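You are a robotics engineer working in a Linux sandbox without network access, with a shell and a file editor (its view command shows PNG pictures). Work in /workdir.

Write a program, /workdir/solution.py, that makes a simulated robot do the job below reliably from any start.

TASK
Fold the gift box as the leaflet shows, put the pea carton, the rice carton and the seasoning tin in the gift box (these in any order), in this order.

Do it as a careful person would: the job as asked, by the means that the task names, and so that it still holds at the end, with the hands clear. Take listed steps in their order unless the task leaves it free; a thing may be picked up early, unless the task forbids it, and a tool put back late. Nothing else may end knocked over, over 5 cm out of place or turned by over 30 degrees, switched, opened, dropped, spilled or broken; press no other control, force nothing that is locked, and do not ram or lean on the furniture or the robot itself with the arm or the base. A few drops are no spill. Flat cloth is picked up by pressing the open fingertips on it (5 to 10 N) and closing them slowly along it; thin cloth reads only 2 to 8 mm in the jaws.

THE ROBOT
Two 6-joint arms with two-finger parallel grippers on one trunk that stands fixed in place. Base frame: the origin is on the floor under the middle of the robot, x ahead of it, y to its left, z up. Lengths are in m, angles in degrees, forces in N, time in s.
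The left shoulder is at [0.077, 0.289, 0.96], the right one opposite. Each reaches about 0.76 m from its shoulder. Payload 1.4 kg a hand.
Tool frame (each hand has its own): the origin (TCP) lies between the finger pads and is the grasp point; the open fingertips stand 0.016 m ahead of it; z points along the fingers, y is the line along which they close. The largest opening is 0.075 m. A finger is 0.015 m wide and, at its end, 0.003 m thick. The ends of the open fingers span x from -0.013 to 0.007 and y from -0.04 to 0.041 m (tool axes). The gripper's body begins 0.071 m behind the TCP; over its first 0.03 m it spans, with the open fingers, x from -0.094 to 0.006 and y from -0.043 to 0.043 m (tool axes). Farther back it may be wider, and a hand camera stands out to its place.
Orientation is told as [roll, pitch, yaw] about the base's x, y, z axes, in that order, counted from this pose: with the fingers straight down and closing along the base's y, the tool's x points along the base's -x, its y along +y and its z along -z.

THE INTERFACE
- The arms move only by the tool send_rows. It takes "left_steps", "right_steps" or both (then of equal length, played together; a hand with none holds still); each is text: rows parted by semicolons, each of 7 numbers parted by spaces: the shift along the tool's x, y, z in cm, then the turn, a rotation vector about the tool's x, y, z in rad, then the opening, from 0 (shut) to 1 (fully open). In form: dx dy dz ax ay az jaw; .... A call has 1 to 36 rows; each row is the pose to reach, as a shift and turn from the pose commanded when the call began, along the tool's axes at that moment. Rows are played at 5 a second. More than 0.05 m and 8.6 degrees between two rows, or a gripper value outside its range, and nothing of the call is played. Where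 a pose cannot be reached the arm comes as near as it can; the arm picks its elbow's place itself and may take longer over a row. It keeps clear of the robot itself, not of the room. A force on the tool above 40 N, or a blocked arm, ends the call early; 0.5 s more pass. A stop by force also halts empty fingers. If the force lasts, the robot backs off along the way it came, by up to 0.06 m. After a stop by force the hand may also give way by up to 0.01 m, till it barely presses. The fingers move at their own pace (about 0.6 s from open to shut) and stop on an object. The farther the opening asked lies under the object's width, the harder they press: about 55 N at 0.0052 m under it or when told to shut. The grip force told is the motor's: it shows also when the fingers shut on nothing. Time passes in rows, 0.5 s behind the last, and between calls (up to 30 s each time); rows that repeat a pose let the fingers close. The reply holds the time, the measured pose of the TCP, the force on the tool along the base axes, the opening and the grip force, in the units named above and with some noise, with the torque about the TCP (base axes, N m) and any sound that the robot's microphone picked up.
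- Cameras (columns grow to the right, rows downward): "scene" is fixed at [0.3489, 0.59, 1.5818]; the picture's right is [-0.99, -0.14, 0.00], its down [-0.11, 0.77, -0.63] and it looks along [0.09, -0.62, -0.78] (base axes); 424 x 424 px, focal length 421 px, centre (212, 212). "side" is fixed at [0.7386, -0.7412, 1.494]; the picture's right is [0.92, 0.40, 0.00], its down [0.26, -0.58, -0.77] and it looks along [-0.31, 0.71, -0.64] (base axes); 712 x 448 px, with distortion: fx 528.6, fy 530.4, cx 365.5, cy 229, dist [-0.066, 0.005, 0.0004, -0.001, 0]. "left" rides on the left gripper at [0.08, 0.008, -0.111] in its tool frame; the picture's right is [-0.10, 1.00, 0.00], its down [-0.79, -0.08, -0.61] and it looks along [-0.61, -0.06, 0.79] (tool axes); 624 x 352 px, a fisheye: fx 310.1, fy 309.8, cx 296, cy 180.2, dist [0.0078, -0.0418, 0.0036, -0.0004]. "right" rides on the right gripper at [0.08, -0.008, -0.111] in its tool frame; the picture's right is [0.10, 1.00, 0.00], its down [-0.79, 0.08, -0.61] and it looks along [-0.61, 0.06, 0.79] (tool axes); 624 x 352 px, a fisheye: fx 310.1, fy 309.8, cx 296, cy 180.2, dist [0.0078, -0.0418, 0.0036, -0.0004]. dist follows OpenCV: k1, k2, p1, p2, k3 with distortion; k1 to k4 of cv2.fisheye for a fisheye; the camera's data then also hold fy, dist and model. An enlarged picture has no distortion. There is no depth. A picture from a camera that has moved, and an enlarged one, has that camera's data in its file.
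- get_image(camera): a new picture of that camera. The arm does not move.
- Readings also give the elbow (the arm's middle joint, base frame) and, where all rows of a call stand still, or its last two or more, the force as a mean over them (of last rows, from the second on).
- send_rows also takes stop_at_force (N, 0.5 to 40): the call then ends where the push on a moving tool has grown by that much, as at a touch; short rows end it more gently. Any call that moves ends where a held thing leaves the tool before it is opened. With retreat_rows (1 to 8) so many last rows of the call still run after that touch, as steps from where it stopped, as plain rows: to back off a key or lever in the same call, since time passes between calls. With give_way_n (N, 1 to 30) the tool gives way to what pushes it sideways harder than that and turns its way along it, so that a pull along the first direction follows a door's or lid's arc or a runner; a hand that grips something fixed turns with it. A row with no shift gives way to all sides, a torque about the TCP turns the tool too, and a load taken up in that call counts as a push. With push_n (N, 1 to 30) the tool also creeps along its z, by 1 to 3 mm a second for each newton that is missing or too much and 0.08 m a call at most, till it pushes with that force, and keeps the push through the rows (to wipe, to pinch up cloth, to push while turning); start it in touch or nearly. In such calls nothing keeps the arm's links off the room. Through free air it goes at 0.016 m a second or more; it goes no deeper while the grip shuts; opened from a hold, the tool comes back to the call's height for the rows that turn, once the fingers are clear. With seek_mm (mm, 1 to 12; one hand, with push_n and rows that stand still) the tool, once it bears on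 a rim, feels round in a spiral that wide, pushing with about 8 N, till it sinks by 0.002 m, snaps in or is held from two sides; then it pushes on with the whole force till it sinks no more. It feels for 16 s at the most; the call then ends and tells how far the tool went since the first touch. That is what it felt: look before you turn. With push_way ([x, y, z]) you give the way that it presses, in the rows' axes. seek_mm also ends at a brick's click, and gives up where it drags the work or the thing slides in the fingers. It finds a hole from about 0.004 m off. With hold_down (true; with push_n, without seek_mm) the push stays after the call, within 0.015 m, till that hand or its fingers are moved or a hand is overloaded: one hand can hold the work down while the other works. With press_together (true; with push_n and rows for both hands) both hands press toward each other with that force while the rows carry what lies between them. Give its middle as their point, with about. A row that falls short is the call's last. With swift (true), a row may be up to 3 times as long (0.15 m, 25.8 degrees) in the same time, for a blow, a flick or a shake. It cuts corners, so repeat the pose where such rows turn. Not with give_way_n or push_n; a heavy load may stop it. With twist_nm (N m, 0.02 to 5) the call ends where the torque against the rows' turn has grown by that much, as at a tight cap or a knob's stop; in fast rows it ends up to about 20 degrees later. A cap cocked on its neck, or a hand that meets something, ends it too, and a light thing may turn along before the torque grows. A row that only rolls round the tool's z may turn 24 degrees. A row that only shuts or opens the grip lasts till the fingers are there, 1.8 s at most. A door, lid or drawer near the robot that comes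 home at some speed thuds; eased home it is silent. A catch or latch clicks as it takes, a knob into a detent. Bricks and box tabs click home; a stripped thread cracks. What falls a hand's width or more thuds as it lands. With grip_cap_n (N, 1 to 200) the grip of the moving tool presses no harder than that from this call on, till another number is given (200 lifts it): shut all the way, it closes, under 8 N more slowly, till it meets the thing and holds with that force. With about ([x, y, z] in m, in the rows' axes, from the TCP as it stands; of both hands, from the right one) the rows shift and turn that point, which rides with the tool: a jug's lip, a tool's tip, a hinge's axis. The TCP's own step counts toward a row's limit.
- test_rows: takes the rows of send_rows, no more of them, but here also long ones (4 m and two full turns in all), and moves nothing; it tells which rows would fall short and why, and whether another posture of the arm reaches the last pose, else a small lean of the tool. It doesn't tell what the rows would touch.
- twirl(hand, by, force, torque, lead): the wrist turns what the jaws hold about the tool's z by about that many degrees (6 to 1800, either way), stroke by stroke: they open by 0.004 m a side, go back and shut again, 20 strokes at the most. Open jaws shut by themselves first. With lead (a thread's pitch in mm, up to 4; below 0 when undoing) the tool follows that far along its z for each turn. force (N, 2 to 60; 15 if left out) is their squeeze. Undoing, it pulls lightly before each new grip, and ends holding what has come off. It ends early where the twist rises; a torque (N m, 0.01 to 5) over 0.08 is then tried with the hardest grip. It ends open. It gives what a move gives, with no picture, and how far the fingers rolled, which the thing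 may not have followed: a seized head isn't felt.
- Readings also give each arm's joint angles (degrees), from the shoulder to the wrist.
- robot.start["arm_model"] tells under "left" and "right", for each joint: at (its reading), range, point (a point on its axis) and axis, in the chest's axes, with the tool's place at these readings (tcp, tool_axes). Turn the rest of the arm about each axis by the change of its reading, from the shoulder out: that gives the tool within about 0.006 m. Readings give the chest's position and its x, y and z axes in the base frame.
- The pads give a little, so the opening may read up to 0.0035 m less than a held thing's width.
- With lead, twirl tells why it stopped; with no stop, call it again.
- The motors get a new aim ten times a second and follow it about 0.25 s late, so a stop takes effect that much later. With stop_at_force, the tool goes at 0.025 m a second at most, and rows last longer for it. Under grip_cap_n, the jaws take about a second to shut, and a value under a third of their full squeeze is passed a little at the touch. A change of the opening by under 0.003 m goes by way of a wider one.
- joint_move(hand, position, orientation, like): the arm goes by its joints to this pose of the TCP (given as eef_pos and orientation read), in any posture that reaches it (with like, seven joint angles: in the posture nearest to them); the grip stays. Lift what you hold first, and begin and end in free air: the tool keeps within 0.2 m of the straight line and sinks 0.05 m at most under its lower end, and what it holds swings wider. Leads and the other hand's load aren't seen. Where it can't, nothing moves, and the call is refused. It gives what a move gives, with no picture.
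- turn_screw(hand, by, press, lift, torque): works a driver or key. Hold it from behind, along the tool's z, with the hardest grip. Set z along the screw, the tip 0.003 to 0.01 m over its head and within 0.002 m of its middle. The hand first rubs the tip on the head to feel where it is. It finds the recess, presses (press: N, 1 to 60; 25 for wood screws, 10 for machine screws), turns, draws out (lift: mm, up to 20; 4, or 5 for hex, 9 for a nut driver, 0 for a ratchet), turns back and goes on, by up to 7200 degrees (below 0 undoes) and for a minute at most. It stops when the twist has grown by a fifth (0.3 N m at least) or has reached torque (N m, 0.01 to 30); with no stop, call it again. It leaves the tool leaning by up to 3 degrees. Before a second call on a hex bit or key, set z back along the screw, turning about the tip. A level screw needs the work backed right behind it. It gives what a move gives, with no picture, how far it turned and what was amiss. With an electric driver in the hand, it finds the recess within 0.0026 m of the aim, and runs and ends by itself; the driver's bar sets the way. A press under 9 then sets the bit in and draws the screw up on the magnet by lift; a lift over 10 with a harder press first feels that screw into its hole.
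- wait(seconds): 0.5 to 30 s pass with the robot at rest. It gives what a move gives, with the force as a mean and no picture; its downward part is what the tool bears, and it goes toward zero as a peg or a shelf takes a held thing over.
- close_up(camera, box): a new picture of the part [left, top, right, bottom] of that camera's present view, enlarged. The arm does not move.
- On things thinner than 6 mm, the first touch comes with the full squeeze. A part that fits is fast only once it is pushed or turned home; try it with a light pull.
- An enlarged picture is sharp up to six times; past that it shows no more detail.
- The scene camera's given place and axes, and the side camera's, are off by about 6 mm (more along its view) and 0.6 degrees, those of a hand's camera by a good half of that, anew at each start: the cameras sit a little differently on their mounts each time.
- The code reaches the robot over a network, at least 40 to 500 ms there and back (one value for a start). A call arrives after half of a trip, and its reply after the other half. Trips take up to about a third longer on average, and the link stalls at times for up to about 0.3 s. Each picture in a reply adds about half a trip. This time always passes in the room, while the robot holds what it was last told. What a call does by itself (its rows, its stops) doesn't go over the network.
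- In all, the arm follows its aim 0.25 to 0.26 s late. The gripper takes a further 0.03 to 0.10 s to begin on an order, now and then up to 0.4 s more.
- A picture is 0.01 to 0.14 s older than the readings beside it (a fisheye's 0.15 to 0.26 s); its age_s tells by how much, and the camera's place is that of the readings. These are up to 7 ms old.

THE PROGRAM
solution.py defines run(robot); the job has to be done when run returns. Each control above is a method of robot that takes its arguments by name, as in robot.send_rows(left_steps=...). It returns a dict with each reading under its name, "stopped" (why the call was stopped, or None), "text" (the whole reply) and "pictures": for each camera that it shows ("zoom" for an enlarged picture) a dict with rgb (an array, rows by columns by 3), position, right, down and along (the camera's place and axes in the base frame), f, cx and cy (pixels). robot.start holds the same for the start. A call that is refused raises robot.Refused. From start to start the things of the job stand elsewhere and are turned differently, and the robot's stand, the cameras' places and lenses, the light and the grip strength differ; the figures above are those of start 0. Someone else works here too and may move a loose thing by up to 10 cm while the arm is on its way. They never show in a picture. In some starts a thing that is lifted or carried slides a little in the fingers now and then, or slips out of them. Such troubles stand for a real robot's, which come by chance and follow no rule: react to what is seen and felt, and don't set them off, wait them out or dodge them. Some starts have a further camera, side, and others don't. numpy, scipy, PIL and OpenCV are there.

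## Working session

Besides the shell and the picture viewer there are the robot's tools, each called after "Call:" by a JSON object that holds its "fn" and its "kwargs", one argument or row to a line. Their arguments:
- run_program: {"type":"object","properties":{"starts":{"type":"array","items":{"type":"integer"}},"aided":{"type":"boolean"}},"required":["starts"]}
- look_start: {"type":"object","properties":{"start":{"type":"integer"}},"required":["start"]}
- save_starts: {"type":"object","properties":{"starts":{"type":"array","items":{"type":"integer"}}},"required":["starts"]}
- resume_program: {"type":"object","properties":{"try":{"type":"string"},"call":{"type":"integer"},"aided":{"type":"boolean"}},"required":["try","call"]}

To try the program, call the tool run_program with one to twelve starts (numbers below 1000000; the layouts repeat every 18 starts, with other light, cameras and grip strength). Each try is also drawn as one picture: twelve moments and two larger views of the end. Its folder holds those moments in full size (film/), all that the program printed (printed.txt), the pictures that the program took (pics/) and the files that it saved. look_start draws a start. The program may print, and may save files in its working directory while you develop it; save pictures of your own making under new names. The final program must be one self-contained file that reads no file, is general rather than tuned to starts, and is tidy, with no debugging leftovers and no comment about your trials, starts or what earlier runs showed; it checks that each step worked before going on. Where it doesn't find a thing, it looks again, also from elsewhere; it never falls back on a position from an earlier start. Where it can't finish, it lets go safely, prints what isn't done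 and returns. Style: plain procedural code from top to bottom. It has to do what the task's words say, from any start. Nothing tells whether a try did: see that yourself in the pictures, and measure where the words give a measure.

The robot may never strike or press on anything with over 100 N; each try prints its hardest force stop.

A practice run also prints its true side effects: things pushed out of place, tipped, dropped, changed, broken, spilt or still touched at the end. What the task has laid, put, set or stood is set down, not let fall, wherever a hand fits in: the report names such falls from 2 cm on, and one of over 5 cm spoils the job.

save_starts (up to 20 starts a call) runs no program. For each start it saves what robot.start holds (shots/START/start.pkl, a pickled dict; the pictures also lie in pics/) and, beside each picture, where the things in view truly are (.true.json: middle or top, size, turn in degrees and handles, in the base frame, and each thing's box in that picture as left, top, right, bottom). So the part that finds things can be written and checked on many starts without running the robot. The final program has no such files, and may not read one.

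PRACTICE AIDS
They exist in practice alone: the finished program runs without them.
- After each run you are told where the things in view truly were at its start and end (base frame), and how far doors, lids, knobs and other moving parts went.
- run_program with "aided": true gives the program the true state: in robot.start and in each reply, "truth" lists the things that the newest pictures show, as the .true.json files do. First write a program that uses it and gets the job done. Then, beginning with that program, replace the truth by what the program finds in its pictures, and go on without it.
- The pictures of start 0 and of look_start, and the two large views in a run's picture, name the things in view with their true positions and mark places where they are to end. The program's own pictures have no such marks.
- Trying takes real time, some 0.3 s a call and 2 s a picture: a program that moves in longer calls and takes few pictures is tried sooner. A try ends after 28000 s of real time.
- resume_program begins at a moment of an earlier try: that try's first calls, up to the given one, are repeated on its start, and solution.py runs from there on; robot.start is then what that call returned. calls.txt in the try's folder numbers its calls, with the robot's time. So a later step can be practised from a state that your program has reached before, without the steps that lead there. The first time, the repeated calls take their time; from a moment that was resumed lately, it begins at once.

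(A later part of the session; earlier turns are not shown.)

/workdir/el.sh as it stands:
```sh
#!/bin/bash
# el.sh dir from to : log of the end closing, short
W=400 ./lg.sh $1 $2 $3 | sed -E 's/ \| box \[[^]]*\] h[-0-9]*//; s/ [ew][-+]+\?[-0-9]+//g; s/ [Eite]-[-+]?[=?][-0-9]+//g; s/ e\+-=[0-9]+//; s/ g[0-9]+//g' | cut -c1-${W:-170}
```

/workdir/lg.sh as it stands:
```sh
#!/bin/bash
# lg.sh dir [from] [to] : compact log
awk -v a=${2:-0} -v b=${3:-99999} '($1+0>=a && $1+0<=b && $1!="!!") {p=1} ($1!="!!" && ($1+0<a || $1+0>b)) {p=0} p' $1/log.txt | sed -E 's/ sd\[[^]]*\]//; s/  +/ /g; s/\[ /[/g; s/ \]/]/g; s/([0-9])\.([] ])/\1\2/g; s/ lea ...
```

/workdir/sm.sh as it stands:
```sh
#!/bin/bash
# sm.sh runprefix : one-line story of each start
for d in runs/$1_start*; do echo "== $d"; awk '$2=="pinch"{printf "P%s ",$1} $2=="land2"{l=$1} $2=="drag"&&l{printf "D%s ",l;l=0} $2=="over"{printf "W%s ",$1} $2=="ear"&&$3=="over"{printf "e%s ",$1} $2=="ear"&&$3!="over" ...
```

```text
truly, parts that move: gift box right front ear turns from 90 (shut) to 0 (open) degrees: 0 at the start, -3.1 to 153.9 on the way, 89.6 at the end; gift box front wall turns from 90 (shut) to 0 (open) degrees: 0 at the start, 0 to 136.9 on the way, 91.2 at the end; gift box right outer wall turns from 90 (shut) to 0 (open) degrees: 0 at the start, -1.9 to 90.7 on the way, 89.5 at the end; gift box right wall top turns from 90 (shut) to 0 (open) degrees: 0 at the start, -0.1 to 97.1 on the way, 89.6 at the end; gift box right inner wall turns from 90 (shut) to 0 (open) degrees: 0 at the start, 0 to 109.9 on the way, 89.6 at the end; gift box right back ear turns from 90 (shut) to 0 (open) degrees: 0 at the start, -59.2 to 147.4 on the way, 89.6 at the end; gift box back wall turns from 90 (shut) to 0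 (open) degrees: 0 at the start, 0 to 156.7 on the way, 85.7 at the end; gift box left front ear turns from 90 (shut) to 0 (open) degrees: 0 at the start, -3.1 to 149.4 on the way, 89.6 at the end

start 30: the program ran to its end; ended at 625 s after 387 calls; force stops 0; side effects: none; picture: runs/052_start30/film.png
truly, at the start (base frame, m): gift box middle [0.493, 0.263, 0.741], turned -70.0 degrees; pea carton middle [0.513, -0.199, 0.772], turned -61.0 degrees; gift box inside top [0.497, 0.265, 0.743], turned -70.0 degrees; rice carton middle [0.44, -0.24, 0.772], turned -61.0 degrees; seasoning tin middle [0.42, -0.118, 0.772], turned -151.0 degrees; gift box front wall middle [0.403, 0.231, 0.741], turned to 0.0 degrees (shut 90.0, open 0.0); gift box left front ear middle [0.357, 0.364, 0.741], turned to 0.0 degrees (shut 90.0, open 0.0); maple board middle [0.453, -0.178, 0.745], turned -151.0 degrees; gift box right front ear middle [0.451, 0.099, 0.741], turned to 0.0 degrees (shut 90.0, open 0.0); gift box left outer wall middle [0.446, 0.395, 0.741], turned to 0.0 degrees (shut 90.0, open 0.0); gift box right outer wall middle [0.54, 0.131, 0.741], turned to 0.0 degrees (shut 90.0, open 0.0); gift box left wall top middle [0.436, 0.423, 0.741], turned to 0.0 degrees (shut 90.0, open 0.0); gift box right wall top middle [0.55, 0.103, 0.741], turned to 0.0 degrees (shut 90.0, open 0.0); gift box left inner wall middle [0.426, 0.451, 0.741], turned to 0.0 degrees (shut 90.0, open 0.0); gift box back wall middle [0.583, 0.295, 0.741], turned to 0.0 degrees (shut 90.0, open 0.0); gift box right inner wall middle [0.56, 0.076, 0.741], turned to 0.0 degrees (shut 90.0, open 0.0)
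truly, at the end (base frame, m): gift box middle [0.398, 0.113, 0.741], turned -36.0 degrees; pea carton middle [0.45, 0.077, 0.765], turned 50.0 degrees; gift box inside top [0.4, 0.117, 0.743], turned -36.0 degrees; rice carton middle [0.351, 0.147, 0.765], turned 54.0 degrees; seasoning tin middle [0.403, 0.116, 0.765], turned -139.0 degrees; maple board middle [0.453, -0.178, 0.745], turned -151.0 degrees; gift box left back ear middle [0.332, 0.21, 0.769], turned to 89.6 degrees (shut 90.0, open 0.0); gift box left wall top middle [0.308, 0.178, 0.795], turned to 85.8 degrees (shut 90.0, open 0.0); gift box left outer wall middle [0.306, 0.18, 0.768], turned to 89.5 degrees (shut 90.0, open 0.0); gift box left inner wall middle [0.312, 0.176, 0.769], turned to 93.4 degrees (shut 90.0, open 0.0); gift box back wall middle [0.439, 0.171, 0.768], turned to 85.9 degrees (shut 90.0, open 0.0); gift box left front ear middle [0.286, 0.147, 0.767], turned to 89.6 degrees (shut 90.0, open 0.0); gift box right front ear middle [0.465, 0.018, 0.767], turned to 89.6 degrees (shut 90.0, open 0.0); gift box front wall middle [0.357, 0.057, 0.768], turned to 90.0 degrees (shut 90.0, open 0.0); gift box right wall top middle [0.487, 0.049, 0.795], turned to 80.9 degrees (shut 90.0, open 0.0); gift box right outer wall middle [0.49, 0.047, 0.768], turned to 89.5 degrees (shut 90.0, open 0.0)
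truly, parts that move: gift box front wall turns from 90 (shut) to 0 (open) degrees: 0 at the start, -0.1 to 160.9 on the way, 90 at the end; gift box left front ear turns from 90 (shut) to 0 (open) degrees: 0 at the start, -72.3 to 144.3 on the way, 89.6 at the end; gift box right front ear turns from 90 (shut) to 0 (open) degrees: 0 at the start, -72.3 to 137.9 on the way, 89.6 at the end; gift box left outer wall turns from 90 (shut) to 0 (open) degrees: 0 at the start, -1.8 to 90.6 on the way, 89.5 at the end; gift box right outer wall turns from 90 (shut) to 0 (open) degrees: 0 at the start, 0 to 90.7 on the way, 89.5 at the end; gift box left wall top turns from 90 (shut) to 0 (open) degrees: 0 at the start, 0 to 98.8 on the way, 85.8 at the end; gift box right wall top turns from 90 (shut) to 0 (open) degrees: 0 at the start, 0 to 98.1 on the way, 80.9 at the end; gift box left inner wall turns from 90 (shut) to 0 (open) degrees: 0 at the start, 0 to 112.2 on the way, 93.4 at the end

start 31: the program ran to its end; ended at 617 s after 381 calls; force stops 0; side effects: none; picture: runs/052_start31/film.png
truly, at the start (base frame, m): gift box middle [0.354, 0.178, 0.741], turned -82.0 degrees; pea carton middle [0.576, -0.327, 0.772], turned -66.0 degrees; gift box inside top [0.358, 0.178, 0.743], turned -82.0 degrees; rice carton middle [0.5, -0.362, 0.772], turned -66.0 degrees; seasoning tin middle [0.49, -0.239, 0.772], turned -156.0 degrees; gift box right outer wall middle [0.374, 0.039, 0.741], turned to 0.0 degrees (shut 90.0, open 0.0); gift box right front ear middle [0.28, 0.025, 0.741], turned to 0.0 degrees (shut 90.0, open 0.0); gift box right wall top middle [0.378, 0.009, 0.741], turned to 0.0 degrees (shut 90.0, open 0.0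); gift box front wall middle [0.26, 0.165, 0.741], turned to 0.0 degrees (shut 90.0, open 0.0); gift box right inner wall middle [0.382, -0.02, 0.741], turned to 0.0 degrees (shut 90.0, open 0.0); gift box right back ear middle [0.467, 0.051, 0.741], turned to 0.0 degrees (shut 90.0, open 0.0); gift box back wall middle [0.449, 0.191, 0.741], turned to 0.0 degrees (shut 90.0, open 0.0); gift box left outer wall middle [0.335, 0.316, 0.741], turned to 0.0 degrees (shut 90.0, open 0.0); gift box left front ear middle [0.242, 0.304, 0.741], turned to 0.0 degrees (shut 90.0, open 0.0); gift box left wall top middle [0.331, 0.346, 0.741], turned to 0.0 degrees (shut 90.0, open 0.0); gift box left back ear middle [0.429, 0.33, 0.741], turned to 0.0 degrees (shut 90.0, open 0.0)
truly, at the end (base frame, m): gift box middle [0.353, 0.074, 0.741], turned -36.0 degrees; pea carton middle [0.41, 0.033, 0.765], turned 51.0 degrees; gift box inside top [0.355, 0.078, 0.743], turned -36.0 degrees; rice carton middle [0.307, 0.109, 0.765], turned 52.0 degrees; seasoning tin middle [0.354, 0.072, 0.765], turned -112.0 degrees; maple board middle [0.518, -0.301, 0.745], turned -156.0 degrees; gift box left back ear middle [0.287, 0.171, 0.768], turned to 89.6 degrees (shut 90.0, open 0.0); gift box left wall top middle [0.264, 0.139, 0.795], turned to 89.1 degrees (shut 90.0, open 0.0); gift box right front ear middle [0.419, -0.022, 0.768], turned to 89.6 degrees (shut 90.0, open 0.0); gift box left outer wall middle [0.261, 0.141, 0.768], turned to 89.4 degrees (shut 90.0, open 0.0); gift box left inner wall middle [0.267, 0.137, 0.769], turned to 90.2 degrees (shut 90.0, open 0.0); gift box back wall middle [0.394, 0.131, 0.768], turned to 88.6 degrees (shut 90.0, open 0.0); gift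 box front wall middle [0.312, 0.018, 0.768], turned to 87.0 degrees (shut 90.0, open 0.0); gift box right wall top middle [0.442, 0.01, 0.795], turned to 89.9 degrees (shut 90.0, open 0.0); gift box right outer wall middle [0.445, 0.008, 0.768], turned to 89.4 degrees (shut 90.0, open 0.0); gift box left front ear middle [0.241, 0.107, 0.768], turned to 89.6 degrees (shut 90.0, open 0.0)
truly, parts that move: gift box right outer wall turns from 90 (shut) to 0 (open) degrees: 0 at the start, 0 to 90.7 on the way, 89.4 at the end; gift box right front ear turns from 90 (shut) to 0 (open) degrees: 0 at the start, -46.9 to 155.8 on the way, 89.6 at the end; gift box right wall top turns from 90 (shut) to 0 (open) degrees: 0 at the start, 0 to 99.4 on the way, 89.9 at the end; gift box front wall turns from 90 (shut) to 0 (open) degrees: 0 at the start, 0 to 150.9 on the way, 87 at the end; gift box right inner wall turns from 90 (shut) to 0 (open) degrees: 0 at the start, 0 to 110.3 on the way, 89.4 at the end; gift box right back ear turns from 90 (shut) to 0 (open) degrees: 0 at the start, -7.9 to 147.7 on the way, 89.6 at the end; gift box back wall turns from 90 (shut) to 0 (open) degrees: 0 at the start, -0.1 to 140.1 on the way, 88.6 at the end; gift box left outer wall turns from 90 (shut) to 0 (open) degrees: 0 at the start, -2 to 90.6 on the way, 89.4 at the end

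start 32: the program ran to its end; ended at 786 s after 505 calls; force stops 0; side effects: none; picture: runs/052_start32/film.png
truly, at the start (base frame, m): gift box middle [0.41, 0.142, 0.741], turned -94.0 degrees; pea carton middle [0.53, -0.313, 0.772], turned -153.0 degrees; gift box inside top [0.414, 0.142, 0.743], turned -94.0 degrees; rice carton middle [0.492, -0.238, 0.772], turned -153.0 degrees; seasoning tin middle [0.615, -0.223, 0.772], turned 117.0 degrees; gift box right front ear middle [0.306, 0.008, 0.741], turned to 0.0 degrees (shut 90.0, open 0.0); gift box front wall middle [0.314, 0.149, 0.741], turned to 0.0 degrees (shut 90.0, open 0.0); gift box right outer wall middle [0.401, 0.003, 0.741], turned to 0.0 degrees (shut 90.0, open 0.0); gift box right wall top middle [0.399, -0.027, 0.741], turned to 0.0 degrees (shut 90.0, open 0.0); gift box right inner wall middle [0.397, -0.056, 0.741], turned to 0.0 degrees (shut 90.0, open 0.0); gift box left front ear middle [0.325, 0.289, 0.741], turned to 0.0 degrees (shut 90.0, open 0.0); gift box right back ear middle [0.495, -0.004, 0.741], turned to 0.0 degrees (shut 90.0, open 0.0); gift box back wall middle [0.505, 0.136, 0.741], turned to 0.0 degrees (shut 90.0, open 0.0); gift box left outer wall middle [0.419, 0.282, 0.741], turned to 0.0 degrees (shut 90.0, open 0.0); gift box left wall top middle [0.421, 0.312, 0.741], turned to 0.0 degrees (shut 90.0, open 0.0); gift box left inner wall middle [0.423, 0.341, 0.741], turned to 0.0 degrees (shut 90.0, open 0.0)
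truly, at the end (base frame, m): gift box middle [0.372, 0.233, 0.741], turned -94.0 degrees; pea carton middle [0.53, -0.313, 0.772], turned -153.0 degrees; gift box inside top [0.376, 0.233, 0.743], turned -94.0 degrees; rice carton middle [0.492, -0.238, 0.772], turned -153.0 degrees; seasoning tin middle [0.615, -0.223, 0.772], turned 117.0 degrees; gift box left inner wall middle [0.38, 0.363, 0.808], turned to 70.8 degrees (shut 90.0, open 0.0); gift box left wall top middle [0.381, 0.38, 0.786], turned to 13.0 degrees (shut 90.0, open 0.0); gift box left front ear middle [0.336, 0.343, 0.772], turned to 94.7 degrees (shut 90.0, open 0.0); gift box left outer wall middle [0.38, 0.362, 0.762], turned to 51.7 degrees (shut 90.0, open 0.0); gift box left back ear middle [0.417, 0.341, 0.766], turned to 87.9 degrees (shut 90.0, open 0.0); gift box front wall middle [0.298, 0.238, 0.768], turned to 80.5 degrees (shut 90.0, open 0.0); gift box back wall middle [0.44, 0.228, 0.768], turned to 90.7 degrees (shut 90.0, open 0.0); maple board middle [0.554, -0.254, 0.745], turned 117.0 degrees; gift box right front ear middle [0.322, 0.126, 0.772], turned to 89.0 degrees (shut 90.0, open 0.0); gift box right back ear middle [0.402, 0.118, 0.766], turned to 85.5 degrees (shut 90.0, open 0.0); gift box right outer wall middle [0.363, 0.093, 0.742], turned to 0.7 degrees (shut 90.0, open 0.0)
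truly, parts that move: gift box right front ear turns from 90 (shut) to 0 (open) degrees: 0 at the start, -2.3 to 154.2 on the way, 89 at the end; gift box front wall turns from 90 (shut) to 0 (open) degrees: 0 at the start, 0 to 136.2 on the way, 80.5 at the end; gift box right outer wall turns from 90 (shut) to 0 (open) degrees: 0 at the start, 0 to 3.4 on the way, 0.7 at the end; gift box right wall top turns from 90 (shut) to 0 (open) degrees: 0 at the start, 0 to 1.4 on the way, 0.6 at the end; gift box right inner wall turns from 90 (shut) to 0 (open) degrees: 0 at the start, 0 to 1.1 on the way, 0.7 at the end; gift box left front ear turns from 90 (shut) to 0 (open) degrees: 0 at the start, -2.3 to 160.2 on the way, 94.7 at the end; gift box right back ear turns from 90 (shut) to 0 (open) degrees: 0 at the start, -65.3 to 147.3 on the way, 85.5 at the end; gift box back wall turns from 90 (shut) to 0 (open) degrees: 0 at the start, -0.1 to 158.6 on the way, 90.7 at the end
Stopped: the jaws are not round the double wall. Not done: the folding of the box, the pea carton, the rice carton, the seasoning tin.

start 33: the program ran to its end; ended at 861 s after 450 calls; force stops 0; side effects: none; picture: runs/052_start33/film.png
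truly, at the start (base frame, m): gift box middle [0.433, 0.376, 0.741], turned -113.0 degrees; pea carton middle [0.482, -0.123, 0.772], turned -132.0 degrees; gift box inside top [0.436, 0.375, 0.743], turned -113.0 degrees; rice carton middle [0.42, -0.067, 0.772], turned -132.0 degrees; seasoning tin middle [0.528, -0.008, 0.772], turned 138.0 degrees; gift box right front ear middle [0.29, 0.285, 0.741], turned to 0.0 degrees (shut 90.0, open 0.0); gift box right outer wall middle [0.377, 0.248, 0.741], turned to 0.0 degrees (shut 90.0, open 0.0); gift box right wall top middle [0.365, 0.221, 0.741], turned to 0.0 degrees (shut 90.0, open 0.0); gift box right inner wall middle [0.354, 0.194, 0.741], turned to 0.0 degrees (shut 90.0, open 0.0); gift box front wall middle [0.345, 0.415, 0.741], turned to 0.0 degrees (shut 90.0, open 0.0); gift box right back ear middle [0.463, 0.21, 0.741], turned to 0.0 degrees (shut 90.0, open 0.0); gift box back wall middle [0.521, 0.338, 0.741], turned to 0.0 degrees (shut 90.0, open 0.0); gift box left front ear middle [0.402, 0.543, 0.741], turned to 0.0 degrees (shut 90.0, open 0.0); gift box left outer wall middle [0.488, 0.505, 0.741], turned to 0.0 degrees (shut 90.0, open 0.0); gift box left wall top middle [0.5, 0.532, 0.741], turned to 0.0 degrees (shut 90.0, open 0.0); maple board middle [0.483, -0.059, 0.745], turned 138.0 degrees
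truly, at the end (base frame, m): gift box middle [0.352, 0.142, 0.741], turned 147.0 degrees; pea carton middle [0.406, 0.106, 0.765], turned -125.0 degrees; gift box inside top [0.349, 0.138, 0.743], turned 147.0 degrees; rice carton middle [0.302, 0.17, 0.765], turned -124.0 degrees; seasoning tin middle [0.357, 0.13, 0.765], turned -148.0 degrees; gift box right front ear middle [0.28, 0.233, 0.766], turned to 89.6 degrees (shut 90.0, open 0.0); gift box right wall top middle [0.259, 0.201, 0.795], turned to 87.2 degrees (shut 90.0, open 0.0); gift box front wall middle [0.389, 0.199, 0.768], turned to 90.6 degrees (shut 90.0, open 0.0); gift box right outer wall middle [0.256, 0.203, 0.768], turned to 89.4 degrees (shut 90.0, open 0.0); gift box right inner wall middle [0.262, 0.199, 0.769], turned to 92.0 degrees (shut 90.0, open 0.0); gift box right back ear middle [0.237, 0.167, 0.77], turned to 89.5 degrees (shut 90.0, open 0.0); maple board middle [0.483, -0.059, 0.745], turned 138.0 degrees; gift box left front ear middle [0.465, 0.114, 0.766], turned to 89.6 degrees (shut 90.0, open 0.0); gift box back wall middle [0.313, 0.082, 0.768], turned to 84.8 degrees (shut 90.0, open 0.0); gift box left wall top middle [0.444, 0.082, 0.795], turned to 88.3 degrees (shut 90.0, open 0.0); gift box left back ear middle [0.422, 0.048, 0.77], turned to 89.5 degrees (shut 90.0, open 0.0)
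truly, parts that move: gift box right front ear turns from 90 (shut) to 0 (open) degrees: 0 at the start, -3.3 to 150.5 on the way, 89.6 at the end; gift box right outer wall turns from 90 (shut) to 0 (open) degrees: 0 at the start, -1.9 to 90.9 on the way, 89.4 at the end; gift box right wall top turns from 90 (shut) to 0 (open) degrees: 0 at the start, -0.2 to 92.9 on the way, 87.2 at the end; gift box right inner wall turns from 90 (shut) to 0 (open) degrees: 0 at the start, -0.1 to 109.6 on the way, 92 at the end; gift box front wall turns from 90 (shut) to 0 (open) degrees: 0 at the start, 0 to 137 on the way, 90.6 at the end; gift box right back ear turns from 90 (shut) to 0 (open) degrees: 0 at the start, -58.8 to 146.7 on the way, 89.5 at the end; gift box back wall turns from 90 (shut) to 0 (open) degrees: 0 at the start, 0 to 156.5 on the way, 84.8 at the end; gift box left front ear turns from 90 (shut) to 0 (open) degrees: 0 at the start, -3.3 to 149.7 on the way, 89.6 at the end

start 34: the program ran to its end; ended at 722 s after 458 calls; force stops 0; side effects: none; picture: runs/052_start34/film.png
truly, at the start (base frame, m): gift box middle [0.3, 0.203, 0.741], turned -109.0 degrees; pea carton middle [0.536, -0.197, 0.772], turned -79.0 degrees; gift box inside top [0.304, 0.201, 0.743], turned -109.0 degrees; rice carton middle [0.453, -0.212, 0.772], turned -79.0 degrees; seasoning tin middle [0.474, -0.091, 0.772], turned -169.0 degrees; gift box back wall middle [0.391, 0.171, 0.741], turned to 0.0 degrees (shut 90.0, open 0.0); gift box front wall middle [0.21, 0.234, 0.741], turned to 0.0 degrees (shut 90.0, open 0.0); gift box right outer wall middle [0.254, 0.071, 0.741], turned to 0.0 degrees (shut 90.0, open 0.0); gift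 box right wall top middle [0.244, 0.042, 0.741], turned to 0.0 degrees (shut 90.0, open 0.0); gift box right back ear middle [0.343, 0.039, 0.741], turned to 0.0 degrees (shut 90.0, open 0.0); gift box right front ear middle [0.165, 0.101, 0.741], turned to 0.0 degrees (shut 90.0, open 0.0); gift box right inner wall middle [0.234, 0.015, 0.741], turned to 0.0 degrees (shut 90.0, open 0.0); gift box left outer wall middle [0.347, 0.335, 0.741], turned to 0.0 degrees (shut 90.0, open 0.0); gift box left back ear middle [0.436, 0.304, 0.741], turned to 0.0 degrees (shut 90.0, open 0.0); gift box left front ear middle [0.258, 0.367, 0.741], turned to 0.0 degrees (shut 90.0, open 0.0); gift box left wall top middle [0.357, 0.363, 0.741], turned to 0.0 degrees (shut 90.0, open 0.0)
truly, at the end (base frame, m): gift box middle [0.375, 0.226, 0.741], turned 89.0 degrees; pea carton middle [0.536, -0.197, 0.772], turned -79.0 degrees; gift box inside top [0.371, 0.226, 0.743], turned 89.0 degrees; rice carton middle [0.453, -0.212, 0.772], turned -79.0 degrees; seasoning tin middle [0.474, -0.091, 0.772], turned -169.0 degrees; gift box right inner wall middle [0.376, 0.364, 0.815], turned to 1.5 degrees (shut 90.0, open 0.0); gift box right wall top middle [0.376, 0.372, 0.787], turned to 52.6 degrees (shut 90.0, open 0.0); gift box right back ear middle [0.336, 0.338, 0.769], turned to 86.9 degrees (shut 90.0, open 0.0); gift box right outer wall middle [0.376, 0.356, 0.762], turned to 51.7 degrees (shut 90.0, open 0.0); gift box right front ear middle [0.416, 0.336, 0.769], turned to 89.4 degrees (shut 90.0, open 0.0); gift box back wall middle [0.304, 0.227, 0.768], turned to 85.1 degrees (shut 90.0, open 0.0); gift box front wall middle [0.446, 0.226, 0.768], turned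 to 85.9 degrees (shut 90.0, open 0.0); maple board middle [0.486, -0.157, 0.745], turned -169.0 degrees; gift box left wall top middle [0.374, 0.116, 0.795], turned to 86.2 degrees (shut 90.0, open 0.0); gift box left inner wall middle [0.374, 0.12, 0.769], turned to 93.0 degrees (shut 90.0, open 0.0); gift box left back ear middle [0.334, 0.117, 0.769], turned to 89.5 degrees (shut 90.0, open 0.0)
truly, parts that move: gift box back wall turns from 90 (shut) to 0 (open) degrees: 0 at the start, -0.1 to 151.7 on the way, 85.1 at the end; gift box front wall turns from 90 (shut) to 0 (open) degrees: 0 at the start, 0 to 139.3 on the way, 85.9 at the end; gift box right outer wall turns from 90 (shut) to 0 (open) degrees: 0 at the start, 0 to 90.7 on the way, 51.7 at the end; gift box right wall top turns from 90 (shut) to 0 (open) degrees: 0 at the start, 0 to 97.2 on the way, 52.6 at the end; gift box right back ear turns from 90 (shut) to 0 (open) degrees: 0 at the start, -41.9 to 147.6 on the way, 86.9 at the end; gift box right front ear turns from 90 (shut) to 0 (open) degrees: 0 at the start, -6.7 to 151.1 on the way, 89.4 at the end; gift box right inner wall turns from 90 (shut) to 0 (open) degrees: 0 at the start, -0.5 to 12.5 on the way, 1.5 at the end; gift box left outer wall turns from 90 (shut) to 0 (open) degrees: 0 at the start, 0 to 90.7 on the way, 89.4 at the end
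Stopped: the end flap does not come upright. Not done: the folding of the box, the pea carton, the rice carton, the seasoning tin.

start 35: the program ran to its end; ended at 577 s after 381 calls; force stops 0; side effects: none; picture: runs/052_start35/film.png
truly, at the start (base frame, m): gift box middle [0.411, 0.215, 0.741], turned -118.0 degrees; pea carton middle [0.328, -0.114, 0.772], turned 72.0 degrees; gift box inside top [0.414, 0.213, 0.743], turned -118.0 degrees; rice carton middle [0.408, -0.14, 0.772], turned 72.0 degrees; seasoning tin middle [0.332, -0.237, 0.772], turned -18.0 degrees; gift box right front ear middle [0.262, 0.134, 0.741], turned to 0.0 degrees (shut 90.0, open 0.0); gift box right outer wall middle [0.346, 0.091, 0.741], turned to 0.0 degrees (shut 90.0, open 0.0); gift box right wall top middle [0.332, 0.065, 0.741], turned to 0.0 degrees (shut 90.0, open 0.0); gift box right inner wall middle [0.318, 0.039, 0.741], turned to 0.0 degrees (shut 90.0, open 0.0); gift box front wall middle [0.326, 0.259, 0.741], turned to 0.0 degrees (shut 90.0, open 0.0); maple board middle [0.353, -0.172, 0.745], turned -18.0 degrees; gift box right back ear middle [0.429, 0.047, 0.741], turned to 0.0 degrees (shut 90.0, open 0.0); gift box back wall middle [0.495, 0.171, 0.741], turned to 0.0 degrees (shut 90.0, open 0.0); gift box left front ear middle [0.392, 0.383, 0.741], turned to 0.0 degrees (shut 90.0, open 0.0); gift box left outer wall middle [0.476, 0.339, 0.741], turned to 0.0 degrees (shut 90.0, open 0.0); gift box left wall top middle [0.489, 0.366, 0.741], turned to 0.0 degrees (shut 90.0, open 0.0)
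truly, at the end (base frame, m): gift box middle [0.344, 0.094, 0.741], turned 150.0 degrees; pea carton middle [0.402, 0.066, 0.765], turned 60.0 degrees; gift box inside top [0.342, 0.091, 0.743], turned 150.0 degrees; rice carton middle [0.301, 0.114, 0.765], turned 58.0 degrees; seasoning tin middle [0.355, 0.089, 0.765], turned 165.0 degrees; maple board middle [0.353, -0.172, 0.745], turned -18.0 degrees; gift box right front ear middle [0.268, 0.182, 0.767], turned to 89.6 degrees (shut 90.0, open 0.0); gift box right wall top middle [0.249, 0.149, 0.795], turned to 86.9 degrees (shut 90.0, open 0.0); gift box front wall middle [0.379, 0.154, 0.768], turned to 90.0 degrees (shut 90.0, open 0.0); gift box right outer wall middle [0.246, 0.151, 0.768], turned to 89.5 degrees (shut 90.0, open 0.0); gift box right inner wall middle [0.252, 0.147, 0.769], turned to 92.3 degrees (shut 90.0, open 0.0); gift box left back ear middle [0.42, 0.004, 0.769], turned to 89.6 degrees (shut 90.0, open 0.0); gift box right back ear middle [0.229, 0.114, 0.769], turned to 89.5 degrees (shut 90.0, open 0.0); gift box back wall middle [0.309, 0.032, 0.768], turned to 85.6 degrees (shut 90.0, open 0.0); gift box left wall top middle [0.44, 0.039, 0.795], turned to 85.4 degrees (shut 90.0, open 0.0); gift box left outer wall middle [0.443, 0.038, 0.768], turned to 89.5 degrees (shut 90.0, open 0.0)
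truly, parts that move: gift box right front ear turns from 90 (shut) to 0 (open) degrees: 0 at the start, -5.1 to 140.1 on the way, 89.6 at the end; gift box right outer wall turns from 90 (shut) to 0 (open) degrees: 0 at the start, -0.3 to 90.6 on the way, 89.5 at the end; gift box right wall top turns from 90 (shut) to 0 (open) degrees: 0 at the start, -0.2 to 98.4 on the way, 86.9 at the end; gift box right inner wall turns from 90 (shut) to 0 (open) degrees: 0 at the start, 0 to 110.6 on the way, 92.3 at the end; gift box front wall turns from 90 (shut) to 0 (open) degrees: 0 at the start, 0 to 138.3 on the way, 90 at the end; gift box right back ear turns from 90 (shut) to 0 (open) degrees: 0 at the start, -60.6 to 143.6 on the way, 89.5 at the end; gift box back wall turns from 90 (shut) to 0 (open) degrees: 0 at the start, 0 to 157.1 on the way, 85.6 at the end; gift box left front ear turns from 90 (shut) to 0 (open) degrees: 0 at the start, -5.1 to 147.5 on the way, 89.6 at the end
```

```bash
cd /workdir; ./sm.sh 052 | sed -E 's/\| r tip.*//; s/heard: //g; s/click, click..//g'
```

```text
== runs/052_start18
D15 D35 D52 D67 D82 P100 W120 P149 L W168 S183 C183 C204 C222 
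  [ 240 TROUBLE fold_ears: the box does not stay where it is put ] C244 C262 C281 
  [ 299 TROUBLE fold_ears: the box does not stay where it is put ] C303 C321 C339 
  [ 357 TROUBLE fold_ears: the box does not stay where it is put ] C361 ge406 ge435 S442 C448 ge501 ge528 S536 U547 Q <> T S582 C589 U629 Q 
  [ 646 TROUBLE close_end: the jaws are not round the double wall ] C662 U696 <stopped in row 5 (left hand): the held thing left the tool; > Q Q Q <> T S755 C760 S774 G782 down-7.3 G802 down-1.1 G821 down-8.4 packed {'seasoning tin', 'pea carton', 'rice carton'} 
== runs/052_start21
D18 D44 P68 W89 P120 W141 S157 C157 ge210 ge240 S249 C256 ge313 ge344 S352 U365 Q <> T S406 C413 U459 Q 
  [ 477 TROUBLE close_end: the jaws are not round the double wall ] Q Q <> T S554 C559 S576 G586 down-5.3 G609 down-5.1 G631 down7.0 packed {'pea carton', 'rice carton', 'seasoning tin'} 
== runs/052_start25
D18 D41 P62 P82 L W103 P134 W154 S170 C170 ge222 ge252 S261 C267 ge324 ge353 S362 U374 Q 
  [ 392 TROUBLE close_end: the jaws are not round the double wall ] U428 Q <> T S468 C475 U520 Q <> T S566 C573 S592 G601 down1.0 G623 down-3.7 G645 R R R L down-4.0 packed {'pea carton', 'rice carton', 'seasoning tin'} 
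== runs/052_start27
D20 D44 P68 P88 W109 P140 W160 S176 C176 ge230 ge260 S269 C276 ge333 ge363 S372 U384 Q 
  [ 403 TROUBLE close_end: the jaws are not round the double wall ] Q <> T S469 C477 U522 Q Q <> T S572 C580 S596 G606 down-6.1 G629 down1.5 G652 down-5.3 packed {'rice carton', 'seasoning tin', 'pea carton'} 
== runs/052_start28
D13 D34 P54 P73 W92 P122 W141 S156 C156 ge206 ge235 S243 C249 ge303 ge332 S339 U351 Q Q <> T S397 C404 U446 Q <> T S494 C498 S515 G523 down-3.2 G543 down-0.6 G564 down30.7 down30.9 down32.3 down-0.4 
  [ 596 TROUBLE pack: the seasoning tin does not go into the box ] G627 down31.3 down-4.0 packed {'seasoning tin', 'rice carton', 'pea carton'} 
== runs/052_start29
D15 D36 <stopped in row 1 (left hand): the force on the tool passed i> P52 P71 L W91 P120 W140 S155 C155 ge204 ge233 S241 C247 ge300 ge328 S336 U348 <stopped in row 1 (left hand): the held thing left the tool; > Q Q <> T S388 C394 U435 <stopped in row 11 (left hand): the held thing left the tool;> <stopped in row 2 (left hand): the held thing left the tool; > Q Q <> T S482 C488 S504 G512 down-4.5 G532 down-2.8 G552 down-5.6 packed {'rice carton', 'seasoning tin', 'pea carton'} 
== runs/052_start30
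D15 D41 P64 W86 P117 L W138 S153 C153 ge206 ge237 S246 C253 ge310 ge340 S349 U361 Q Q Q Q <> T S428 C435 U481 Q Q <> T S530 C534 S553 G562 down-6.4 G584 down-2.5 G607 down6.6 packed {'seasoning tin', 'rice carton', 'pea carton'} 
== runs/052_start31
D20 D47 P73 W95 P127 L W148 S164 C164 ge218 ge249 S258 C265 ge322 ge353 S361 U374 Q <> T S415 C423 U468 Q Q <> T S518 C526 S543 G553 down-2.8 G576 down-6.8 G599 down-8.0 packed {'pea carton', 'rice carton', 'seasoning tin'} 
== runs/052_start32
D17 D41 D59 P82 L W103 C119 P149 W168 S184 C184 ge234 ge264 S272 C278 ge332 ge361 S369 U381 Q 
  [ 398 TROUBLE close_end: the jaws are not round the double wall ] C414 Q Q Q Q Q Q Q Q Q 
  [ 573 TROUBLE close_end: the tabs of an end wall have not clicked home ] <stopped in row 13 (left hand): the held thing left the tool;> Q Q Q Q Q Q Q Q Q 
  [ 733 TROUBLE close_end: the tabs of an end wall have not clicked home ] <stopped in row 4 (left hand): the held thing left the tool; > Q 
  [ 771 TROUBLE close_end: the jaws are not round the double wall ] 
  [ 780 GAVE UP the jaws are not round the double wall] 
== runs/052_start33
D27 D58 D83 P113 D130 P156 L W180 P216 W240 S257 C257 ge322 ge356 S366 C375 ge443 ge477 S487 U503 Q <> T S550 C559 U615 Q 
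  [ 636 TROUBLE close_end: the jaws are not round the double wall ] Q <> T S725 C735 S756 G769 down-4.6 G798 down-4.1 G838 down-5.2 packed {'pea carton', 'rice carton', 'seasoning tin'} 
== runs/052_start34
D14 D38 D57 D75 P98 D114 P136 P153 L W172 C188 P219 W239 S254 C254 ge306 ge336 S344 C351 ge407 ge436 S444 U456 Q Q Q <> T S510 C518 U562 Q 
  [ 580 TROUBLE close_end: the jaws are not round the double wall ] U615 
  [ 622 TROUBLE close_end: the end flap does not come upright ] U657 
  [ 663 TROUBLE close_end: the end flap does not come upright ] U699 
  [ 706 TROUBLE close_end: the end flap does not come upright ] 
  [ 717 GAVE UP the end flap does not come upright] 
== runs/052_start35
D14 D34 P55 L W75 P104 C111 W140 S155 C155 ge206 ge236 S244 C251 ge306 ge335 S343 U355 Q Q <> T S396 C403 U446 Q <> T S491 C495 S510 G520 down-5.5 G540 down-6.2 G561 down-2.6 packed {'rice carton', 'seasoning tin', 'pea carton'} 
```

```bash
cd /workdir && cat > sq.sh <<'E'
#!/bin/bash
# sq.sh run starts... : the first roll of each end, compact
r=$1; shift
for s in "$@"; do echo "== $s"; ./el.sh runs/${r}_start$s 0 2000 | grep -E "upright|swept|squeezed|pushed|!!|TROUBLE" | sed -E 's/ \| l tip//; s/ e\+\+=[0-9]+//; s/ E\+=(89|90|91)//; s/ lean / L/; s/ t0//; s/(\.[0-9])//g; s/[+]=/ /g' | cut -c1-100 | head -${N:-8}; done
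E
chmod +x sq.sh; ./sq.sh 052 25 27 32 30 28 35
```

```text
== 25
 381 upright [-1 113 46] L-11 F [0 8 3] o0 i 4 t 5 w-=86 w 88
 384 swept [-0 142 64] L-12 F [-1 2 -2] o59 t6 t 3 w-=92
 386 swept [9 135 60] L-13 F [1 7 11] o59 i 7 t 23 w-=86
 389 swept [9 124 62] L5 F [0 7 25] o31 i 2 t 23 w-=86
 391 swept [9 133 31] L6 F [1 6 12] o24 i 5 t 24 w-=86
 392 squeezed [7 122 24] L4 F [-1 4 7] o0 i 10 t 26 w-=86 w 87
 392 TROUBLE close_end: the jaws are not round the double wall [7 122 24] L4 F [-1 4 7] o0 | r tip [
 435 upright [-1 115 55] L-11 F [1 8 8] o0 t 12 w-=85 w 87
== 27
 392 upright [2 110 55] L-12 F [0 8 8] o0 t 6 w-=87 w 88
 395 swept [0 142 66] L-12 F [-0 3 -1] o59 t4 i 3 t 5 w-=92
 397 swept [7 125 54] L-14 F [-0 5 4] o59 i 11 t 49 w-=87
 400 swept [6 94 33] F [2 2 6] o32 i 26 t 100 w-=87 w 88
 402 swept [4 100 17] F [1 -1 4] o26 i 54 t 99 w-=87 w 88
 403 squeezed [4 102 16] F [-1 3 7] o18 i 80 t 84 w-=87 w 88
 403 TROUBLE close_end: the jaws are not round the double wall [4 102 16] F [-1 3 7] o18 | r tip [-5
 438 upright [-0 88 56] L-33 F [0 7 -0] o60 t1 i 57 t 54 w-=86 w 87
== 32
 388 upright [-1 110 50] L-12 F [1 5 3] o0 i 2 t 3 w-=84 w 88
 390 swept [-2 142 67] L-12 F [-1 2 -1] o59 t6 t 3 w-=90
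 393 swept [6 132 58] L-13 F [1 7 8] o59 i 8 t 31 w-=84
 396 swept [6 113 54] L2 F [-1 6 21] o31 i 5 t 85 w-=84 w 87
 397 swept [6 113 52] L2 F [-2 1 27] o25 i 3 t 87 w-=84 w 87
 398 squeezed [6 109 51] F [-1 0 26] o0 E 82 i 2 t 94 w-=85 w 87
 398 TROUBLE close_end: the jaws are not round the double wall [6 109 51] F [-1 0 26] o0 | r tip [-7
 450 upright [-0 88 57] L-33 F [-0 7 1] o60 i 9 t 76 w-=83 w 91
== 30
 368 upright [-3 115 46] L-11 F [0 8 3] o0 t6 i 3 t 4 w-=92 w 83
 371 swept [0 138 69] L-13 F [-2 1 -1] o59 t7 i 5 t 7 w-=92
 373 swept [3 116 54] L-16 F [1 3 3] o59 t7 i 12 t 55 w-=92
 376 swept [8 100 32] F [1 2 6] o32 i 12 t 93 w-=85 w 85
 378 swept [7 107 21] F [-1 1 6] o24 i 40 t 98 w-=86 w 86
 379 squeezed [8 109 21] F [0 4 7] o14 i 66 t 93 w-=86 w 86
 381 swept [5 104 12] F [1 0 3] o26 i 53 t 95 w-=86 w 86
 382 squeezed [5 106 12] F [1 3 4] o16 i 80 t 83 w-=86 w 86
== 28
 358 upright [1 111 53] L-12 F [1 8 8] o0 t 6 w-=87
 360 swept [-0 140 68] L-13 F [1 3 -1] o59 t4 i 4 t 7 w-=91
 363 swept [5 117 53] L-16 F [-1 3 4] o59 i 12 t 52 w-=87
 366 swept [6 93 33] F [-0 1 7] o32 i 24 t 100 w-=87 w 87
 367 swept [3 100 16] F [-1 -1 4] o26 i 55 t 99 w-=87 w 87
 369 squeezed [3 106 16] F [-2 1 4] o8 i 110 t 70 w-=87 w 87
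 371 pushed [2 109 13] F [2 1 22] o8 i 110 t 70 w-=87 w 87
 376 swept [-0 105 8] F [-0 0 1] o25 i 108 t 70 w-=87 w 87
== 35
 362 upright [-3 112 49] L-11 F [1 6 4] o0 i 2 t 4 w-=86 w 82
 365 swept [-1 139 69] L-13 F [-3 -1 -1] o60 t1 i 4 t 6 w-=88
 367 swept [2 116 52] L-16 F [2 3 4] o60 i 12 t 57 w-=86
 370 swept [3 95 35] F [-0 1 7] o32 i 23 t 99 w-=86 w 86
 372 swept [2 102 18] F [1 -1 3] o26 i 56 t 98 w-=86 w 86
 373 squeezed [2 103 17] F [-2 3 6] o17 i 84 t 80 w-=86 w 86
 374 swept [1 103 10] F [-2 1 3] o25 E 88 i 72 t 88 w-=86 w 86
 375 squeezed [1 109 11] F [1 3 3] o8 i 110 t 70 w-=86 w 86
```

```bash
cd /workdir && cat > sq.sh <<'E'
#!/bin/bash
# sq.sh run start from to [pattern] : the roll of an end, compact
./el.sh runs/$1_start$2 $3 $4 | grep -E "${5:-fit|under|lowered|upright|swept|squeezed|pushed|!!|TROUBLE}" | sed -E 's/ \| l tip//; s/\| r tip.* o[0-9.]+//; s/ e\+\+=[0-9]+//; s/ E\+=(89|90|91)//; s/ lean / L/; s/ t0//; s/(\.[0-9]+)//g; s/[+]=/ /g; s/ d\[[^]]*\]//; s/heard: //' | cut -c1-90
E
for s in 18 21 25 27 28 29 30 31 33 34 35; do echo == $s; ./sq.sh 052 $s 0 2000 "squeezed|pushed|!!" | sed -E 's/ F \[[^]]*\]//; s/ w-=[0-9]+//; s/ w [0-9]+//; s/^ *[0-9]+ //; s/squeezed/Q/; s/pushed/p/; s/\[[-0-9]+ [0-9]+ ([-0-9]+)\]/z\1/; s/stopped in row.*/STOP/' | tr '\n' '|'; echo; done; echo; ./sq.sh 052 34 555 665
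```

```text
== 18
Q z19 o8 i 110 t 70| !! ['click, click']|p z6 o9 i 98 t 83|Q z44 L2 o0 E 88 i 5 t 93| !! ['STOP|Q z23 L2 o9 i 111 t 69|p z21 o8 i 111 t 69|Q z8 o8 i 112 t 69|p z6 o9 i 108 t 72|Q z13 o8 i 105 t 75| !! ['click, click']|p z11 o9 i 101 t 80|
== 21
Q z18 o8 i 111 t 69| !! ['click, click']|p z14 o9 i 100 t 80|Q z45 L2 o0 E 86 t 98|Q z19 o17 i 82 t 82|Q z10 o8 i 112 t 68| !! ['click, click']|p z5 o9 i 101 t 80|
== 25
Q z24 L4 o0 i 10 t 26|Q z15 o8 i 110 t 70| !! ['click, click']|p z3 o9 i 99 t 81|Q z17 o8 i 111 t 69| !! ['click, click']|p z-0 o9 i 96 t 84|
== 27
Q z16 o18 i 80 t 84|Q z12 o8 i 111 t 69| !! ['click, click']|p z9 o9 i 101 t 80|Q z18 o16 i 86 t 80|Q z11 o8 i 112 t 68| !! ['click, click']|p z7 o9 i 101 t 80|
== 28
Q z16 o8 i 110 t 70|p z13 o8 i 110 t 70|Q z8 o8 i 111 t 69| !! ['click, click']|p z4 o9 i 101 t 80|Q z17 o8 i 110 t 70| !! ['click, click']|p z7 o9 i 101 t 80|
== 29
 !! ['STOP| !! ['STOP|Q z30 o17 i 75 t 87|Q z10 o8 i 110 t 71| !! ['click, click']|p z3 o9 i 99 t 81| !! ['STOP| !! ['STOP|Q z31 o15 i 78 t 85|Q z9 o8 i 110 t 70| !! ['click, click']|p z5 o9 i 101 t 80|
== 30
Q z21 o14 i 66 t 93|Q z12 o16 i 80 t 83|Q z14 o14 t1 i 89 t 77|Q z15 o8 t6 i 112 t 68| !! ['click, click']|p z5 o9 i 101 t 80|Q z19 o16 i 80 t 83|Q z11 o8 i 112 t 68| !! ['click, click']|p z-4 o9 i 98 t 83|
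== 31
Q z16 o8 i 110 t 70| !! ['click, click']|p z7 o9 i 99 t 82|Q z19 o16 i 83 t 81|Q z11 o8 i 112 t 68| !! ['click, click']|p z8 o9 i 100 t 80|
== 33
Q z14 o8 i 110 t 70| !! ['click, click']|p z3 o9 i 98 t 82|Q z44 L2 o0 E 88 i 8 t 92|Q z16 o8 i 110 t 70| !! ['click, click']|p z3 o9 i 97 t 83|
== 34
Q z18 o17 i 82 t 82|Q z11 o8 i 112 t 68|p z8 o8 i 112 t 68|Q z14 o8 i 113 t 67|p z10 o9 i 104 t 77| !! ['click, click']|Q z43 L2 o0 E 87 t 97|
== 35
Q z17 o17 i 84 t 80|Q z11 o8 i 110 t 70| !! ['click, click']|p z2 o9 i 100 t 81|Q z14 o8 i 111 t 70| !! ['click, click']|p z6 o9 i 100 t 80|

 562 under [1 208 21] L-40 F [0 3 -1] o0  t9 E 3 w-=90
 564 lowered [1 207 21] L-40 F [1 3 -1] o0  t5 E 20 i 7 t 8 w-=90
 569 upright [4 113 50] L-11 F [2 7 6] o0 i 2 t 6 w-=86
 572 swept [2 140 68] L-13 F [1 2 -2] o59 t3 i 6 t 8 w-=88
 574 swept [4 112 54] L-17 F [3 2 3] o59 t2 i 12 t 51 w-=88
 577 swept [6 94 42] F [2 2 14] o32 i 10 t 85 w-=86
 578 swept [5 105 41] F [-1 -2 22] o26 E 85 i 9 t 94 w-=86
 580 squeezed [6 109 43] L2 F [-2 -1 23] o0 E 87 t 97 w-=86
 580 TROUBLE close_end: the jaws are not round the double wall [6 109 43] L2 F [-2 -1 23] 
 594 fit52 113/0 
 605 fit53 139/0 E+ 57~2(51) t+ 21~4(52) i+ 10~4(1)
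 615 under [-1 193 22] L-42 F [1 2 -1] o0  t9 E 51 t 52 w-=86
 618 lowered [-2 193 22] L-42 F [0 1 0] o0  E 51 t 52 w-=86
 622 upright [1 88 47] L-17 F [2 1 2] o0 i 5 t 88 w-=86
 622 TROUBLE close_end: the end flap does not come upright [1 88 47] L-17 F [2 1 2] o0  e+
 636 fit54 108/0 
 647 fit55 143/0 E+ 57~2(51) t+ 21~4(53) i+ 10~4(2)
 657 under [-0 194 21] L-42 F [0 1 -0] o0  t9 E 51 t 53 w-=86
 660 lowered [-0 194 21] L-42 F [0 1 0] o0  t1 E 51 t 52 w-=86
 663 upright [1 87 47] L-17 F [1 2 1] o0 i 5 t 90 w-=85
 663 TROUBLE close_end: the end flap does not come upright [1 87 47] L-17 F [1 2 1] o0  E
```

```bash
cd /workdir && ./sq.sh 052 32 398 500; awk '$1>176 && $1<245' runs/052_start18/log.txt | cut -c1-150 | grep -v "^ *!!"
```

```text
 398 squeezed [6 109 51] F [-1 0 26] o0 E 82 i 2 t 94 w-=85 w 87
 398 TROUBLE close_end: the jaws are not round the double wall [6 109 51] F [-1 0 26] o0  
 412 fit41 137/0 w+ 87~1(87) w- 83~1(80)
 417 fit42 93/0 w+ 86~2(87) w- 83~2(80)
 431 fit43 133/0 w+ 86~2(91) w- 83~1(80)
 442 fit44 125/0 E+ 44~3(51) t+ 45~5(50) i+ 56~5(2)
 450 upright [-0 88 57] L-33 F [-0 7 1] o60 i 9 t 76 w-=83 w 91
 451 swept [1 85 53] L-23 F [-0 3 2] o60 i 15 t 79 w-=83 w 91
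 455 swept [1 96 29] F [0 1 4] o29 t1 E 88 i 63 t 89 w-=84 w 91
 458 swept [-1 101 14] F [-0 1 1] o25 t1 i 75 t 86 w-=84 w 91
 459 squeezed [-0 107 14] F [-0 -0 3] o8 i 110 t 70 w-=84 w 91
 462 pushed [-1 112 10] F [-0 -0 20] o9 i 110 t 70 w-=84 w 91
 466 swept [-0 103 12] F [2 -1 3] o26 E 88 i 94 t 66 w-=83 w 91
 467 squeezed [-0 109 13] F [1 2 5] o8 i 111 t 69 w-=84 w 91
 470 pushed [-0 112 10] F [-0 -1 22] o9 i 110 t 70 w-=84 w 91
 474 swept [-1 102 14] F [1 -0 1] o26 E 88 i 92 t 68 w-=84 w 91
 476 squeezed [-0 109 14] F [-0 1 1] o8 t1 i 110 t 70 w-=84 w 91
 478 pushed [-1 112 11] F [0 -0 18] o9 i 110 t 70 w-=84 w 91
 486 fit45 121/0 E+ 44~3(52) t+ 47~4(50) i+ 58~4(64)
 494 upright [-1 87 55] L-32 F [1 7 -2] o60 i 64 t 50 w-=83 w 91
 496 swept [-1 87 47] L-22 F [-0 3 0] o59 E 85 i 64 t 50 w-=83 w 91
 500 swept [-1 94 25] F [-1 1 2] o32 E 88 i 87 t 65 w-=83 w 91
 183 fit28 110/0.000 d[-3.5  0.2 -1.2  2.2  0.1  0.9] sd[2.6 2.  2.3] w- 80~2(79) w+ 89~1(88)
 183 SAVE state029
 183 carry s 1 twist -87 room 44
 184 fit30 107/0.000 d[ 0.8  2.4 -1.2  0.2 -0.1 -0.5] sd[2.5 1.9 2.4] w+ 80~2(79) w- 89~1(88)
 190 take | l tip [73.1 -0.1 27.3] lean -0.3 F [-1. -1.  1.] o2.2 g55 | box [329, 326, 741] h173 t0 e--=-22 e-+=-20 w-=87 w+=90
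 196 carried | l tip [76.3  1.7 27.8] lean 5.3 F [-1.  0.  2.] o2.2 g55 | box [354, 229, 742] h87 t0 e--=-22 e-+=-20 w-=87 w+=94
 201 fit31 156/0.000 d[ 23.4 -26.2   1.9  -2.4   1.4  -5.6] sd[2.2 0.8 1. ] w+ 80~1(81) w- 89~1(87)
 202 fit32 152/0.000 d[ 0.2 -0.9  0.1 -0.1  0.7  0.1] sd[2.7 0.7 1.1] w+ 80~1(81) w- 88~1(87)
 204 carry s 1 twist 5 room 42
 206 fit33 98/0.000 d[-15.2  25.1   0.9   0.9  -0.9   5.1] sd[2.1 2.9 2.4] w+ 80~2(81) w- 88~1(87)
 212 take | l tip [73.1  1.1 27.7] lean -0.3 F [-1. -1.  2.] o2.2 g55 | box [357, 231, 741] h86 t0 e--=-22 e-+=-20 w-=87 w+=89
 214 carried | l tip [77.3  0.7 27.6] lean 0.9 F [ 3. -1.  4.] o2.2 g55 | box [354, 233, 741] h86 t0 e--=-22 e-+=-20 w-=87 w+=90
 219 fit34 137/0.000 d[ 25.9 -24.9   2.3  -0.2   0.2  -6.5] sd[3.  1.4 1. ] w+ 80~1(81) w- 88~1(87)
 220 fit35 147/0.000 d[-0.3  2.2  1.7  0.5  0.5  0. ] sd[2.6 0.7 1.1] w+ 80~1(81) w- 87~1(87)
 222 carry s 1 twist 6 room 40
 224 fit36 100/0.000 d[-19.1  18.9   1.    0.4  -0.2   3.9] sd[2.  3.1 2.4] w+ 80~2(81) w- 87~1(87)
 230 take | l tip [74.   0.5 28.4] lean 0.2 F [ 0.  0. -0.] o2.2 g55 | box [357, 235, 742] h83 t0 e--=-22 e-+=-20 w-=87 w+=90
 232 carried | l tip [76.8 -0.9 28.3] lean 0.6 F [ 2. -1.  3.] o2.2 g55 | box [353, 238, 741] h85 t0 e--=-22 e-+=-20 w-=87 w+=90
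 237 fit37 139/0.000 d[ 25.1 -18.1  -3.   -0.4   0.2  -6.6] sd[2.8 1.9 1.1] w+ 81~1(81) w- 87~1(87)
 238 fit38 149/0.000 d[ 1.6  0.4  0.1  0.1  0.3 -0.6] sd[2.7 0.8 1.1] w+ 81~1(81) w- 86~1(87)
 240 TROUBLE fold_ears: the box does not stay where it is put | l tip [-52.  212.6 148.4] lean 0.2 F [0. 0. 0.] o30.0 g0 | r tip [  36.1 -517.3  200.1
 244 carry s 1 twist 7 room 39
```

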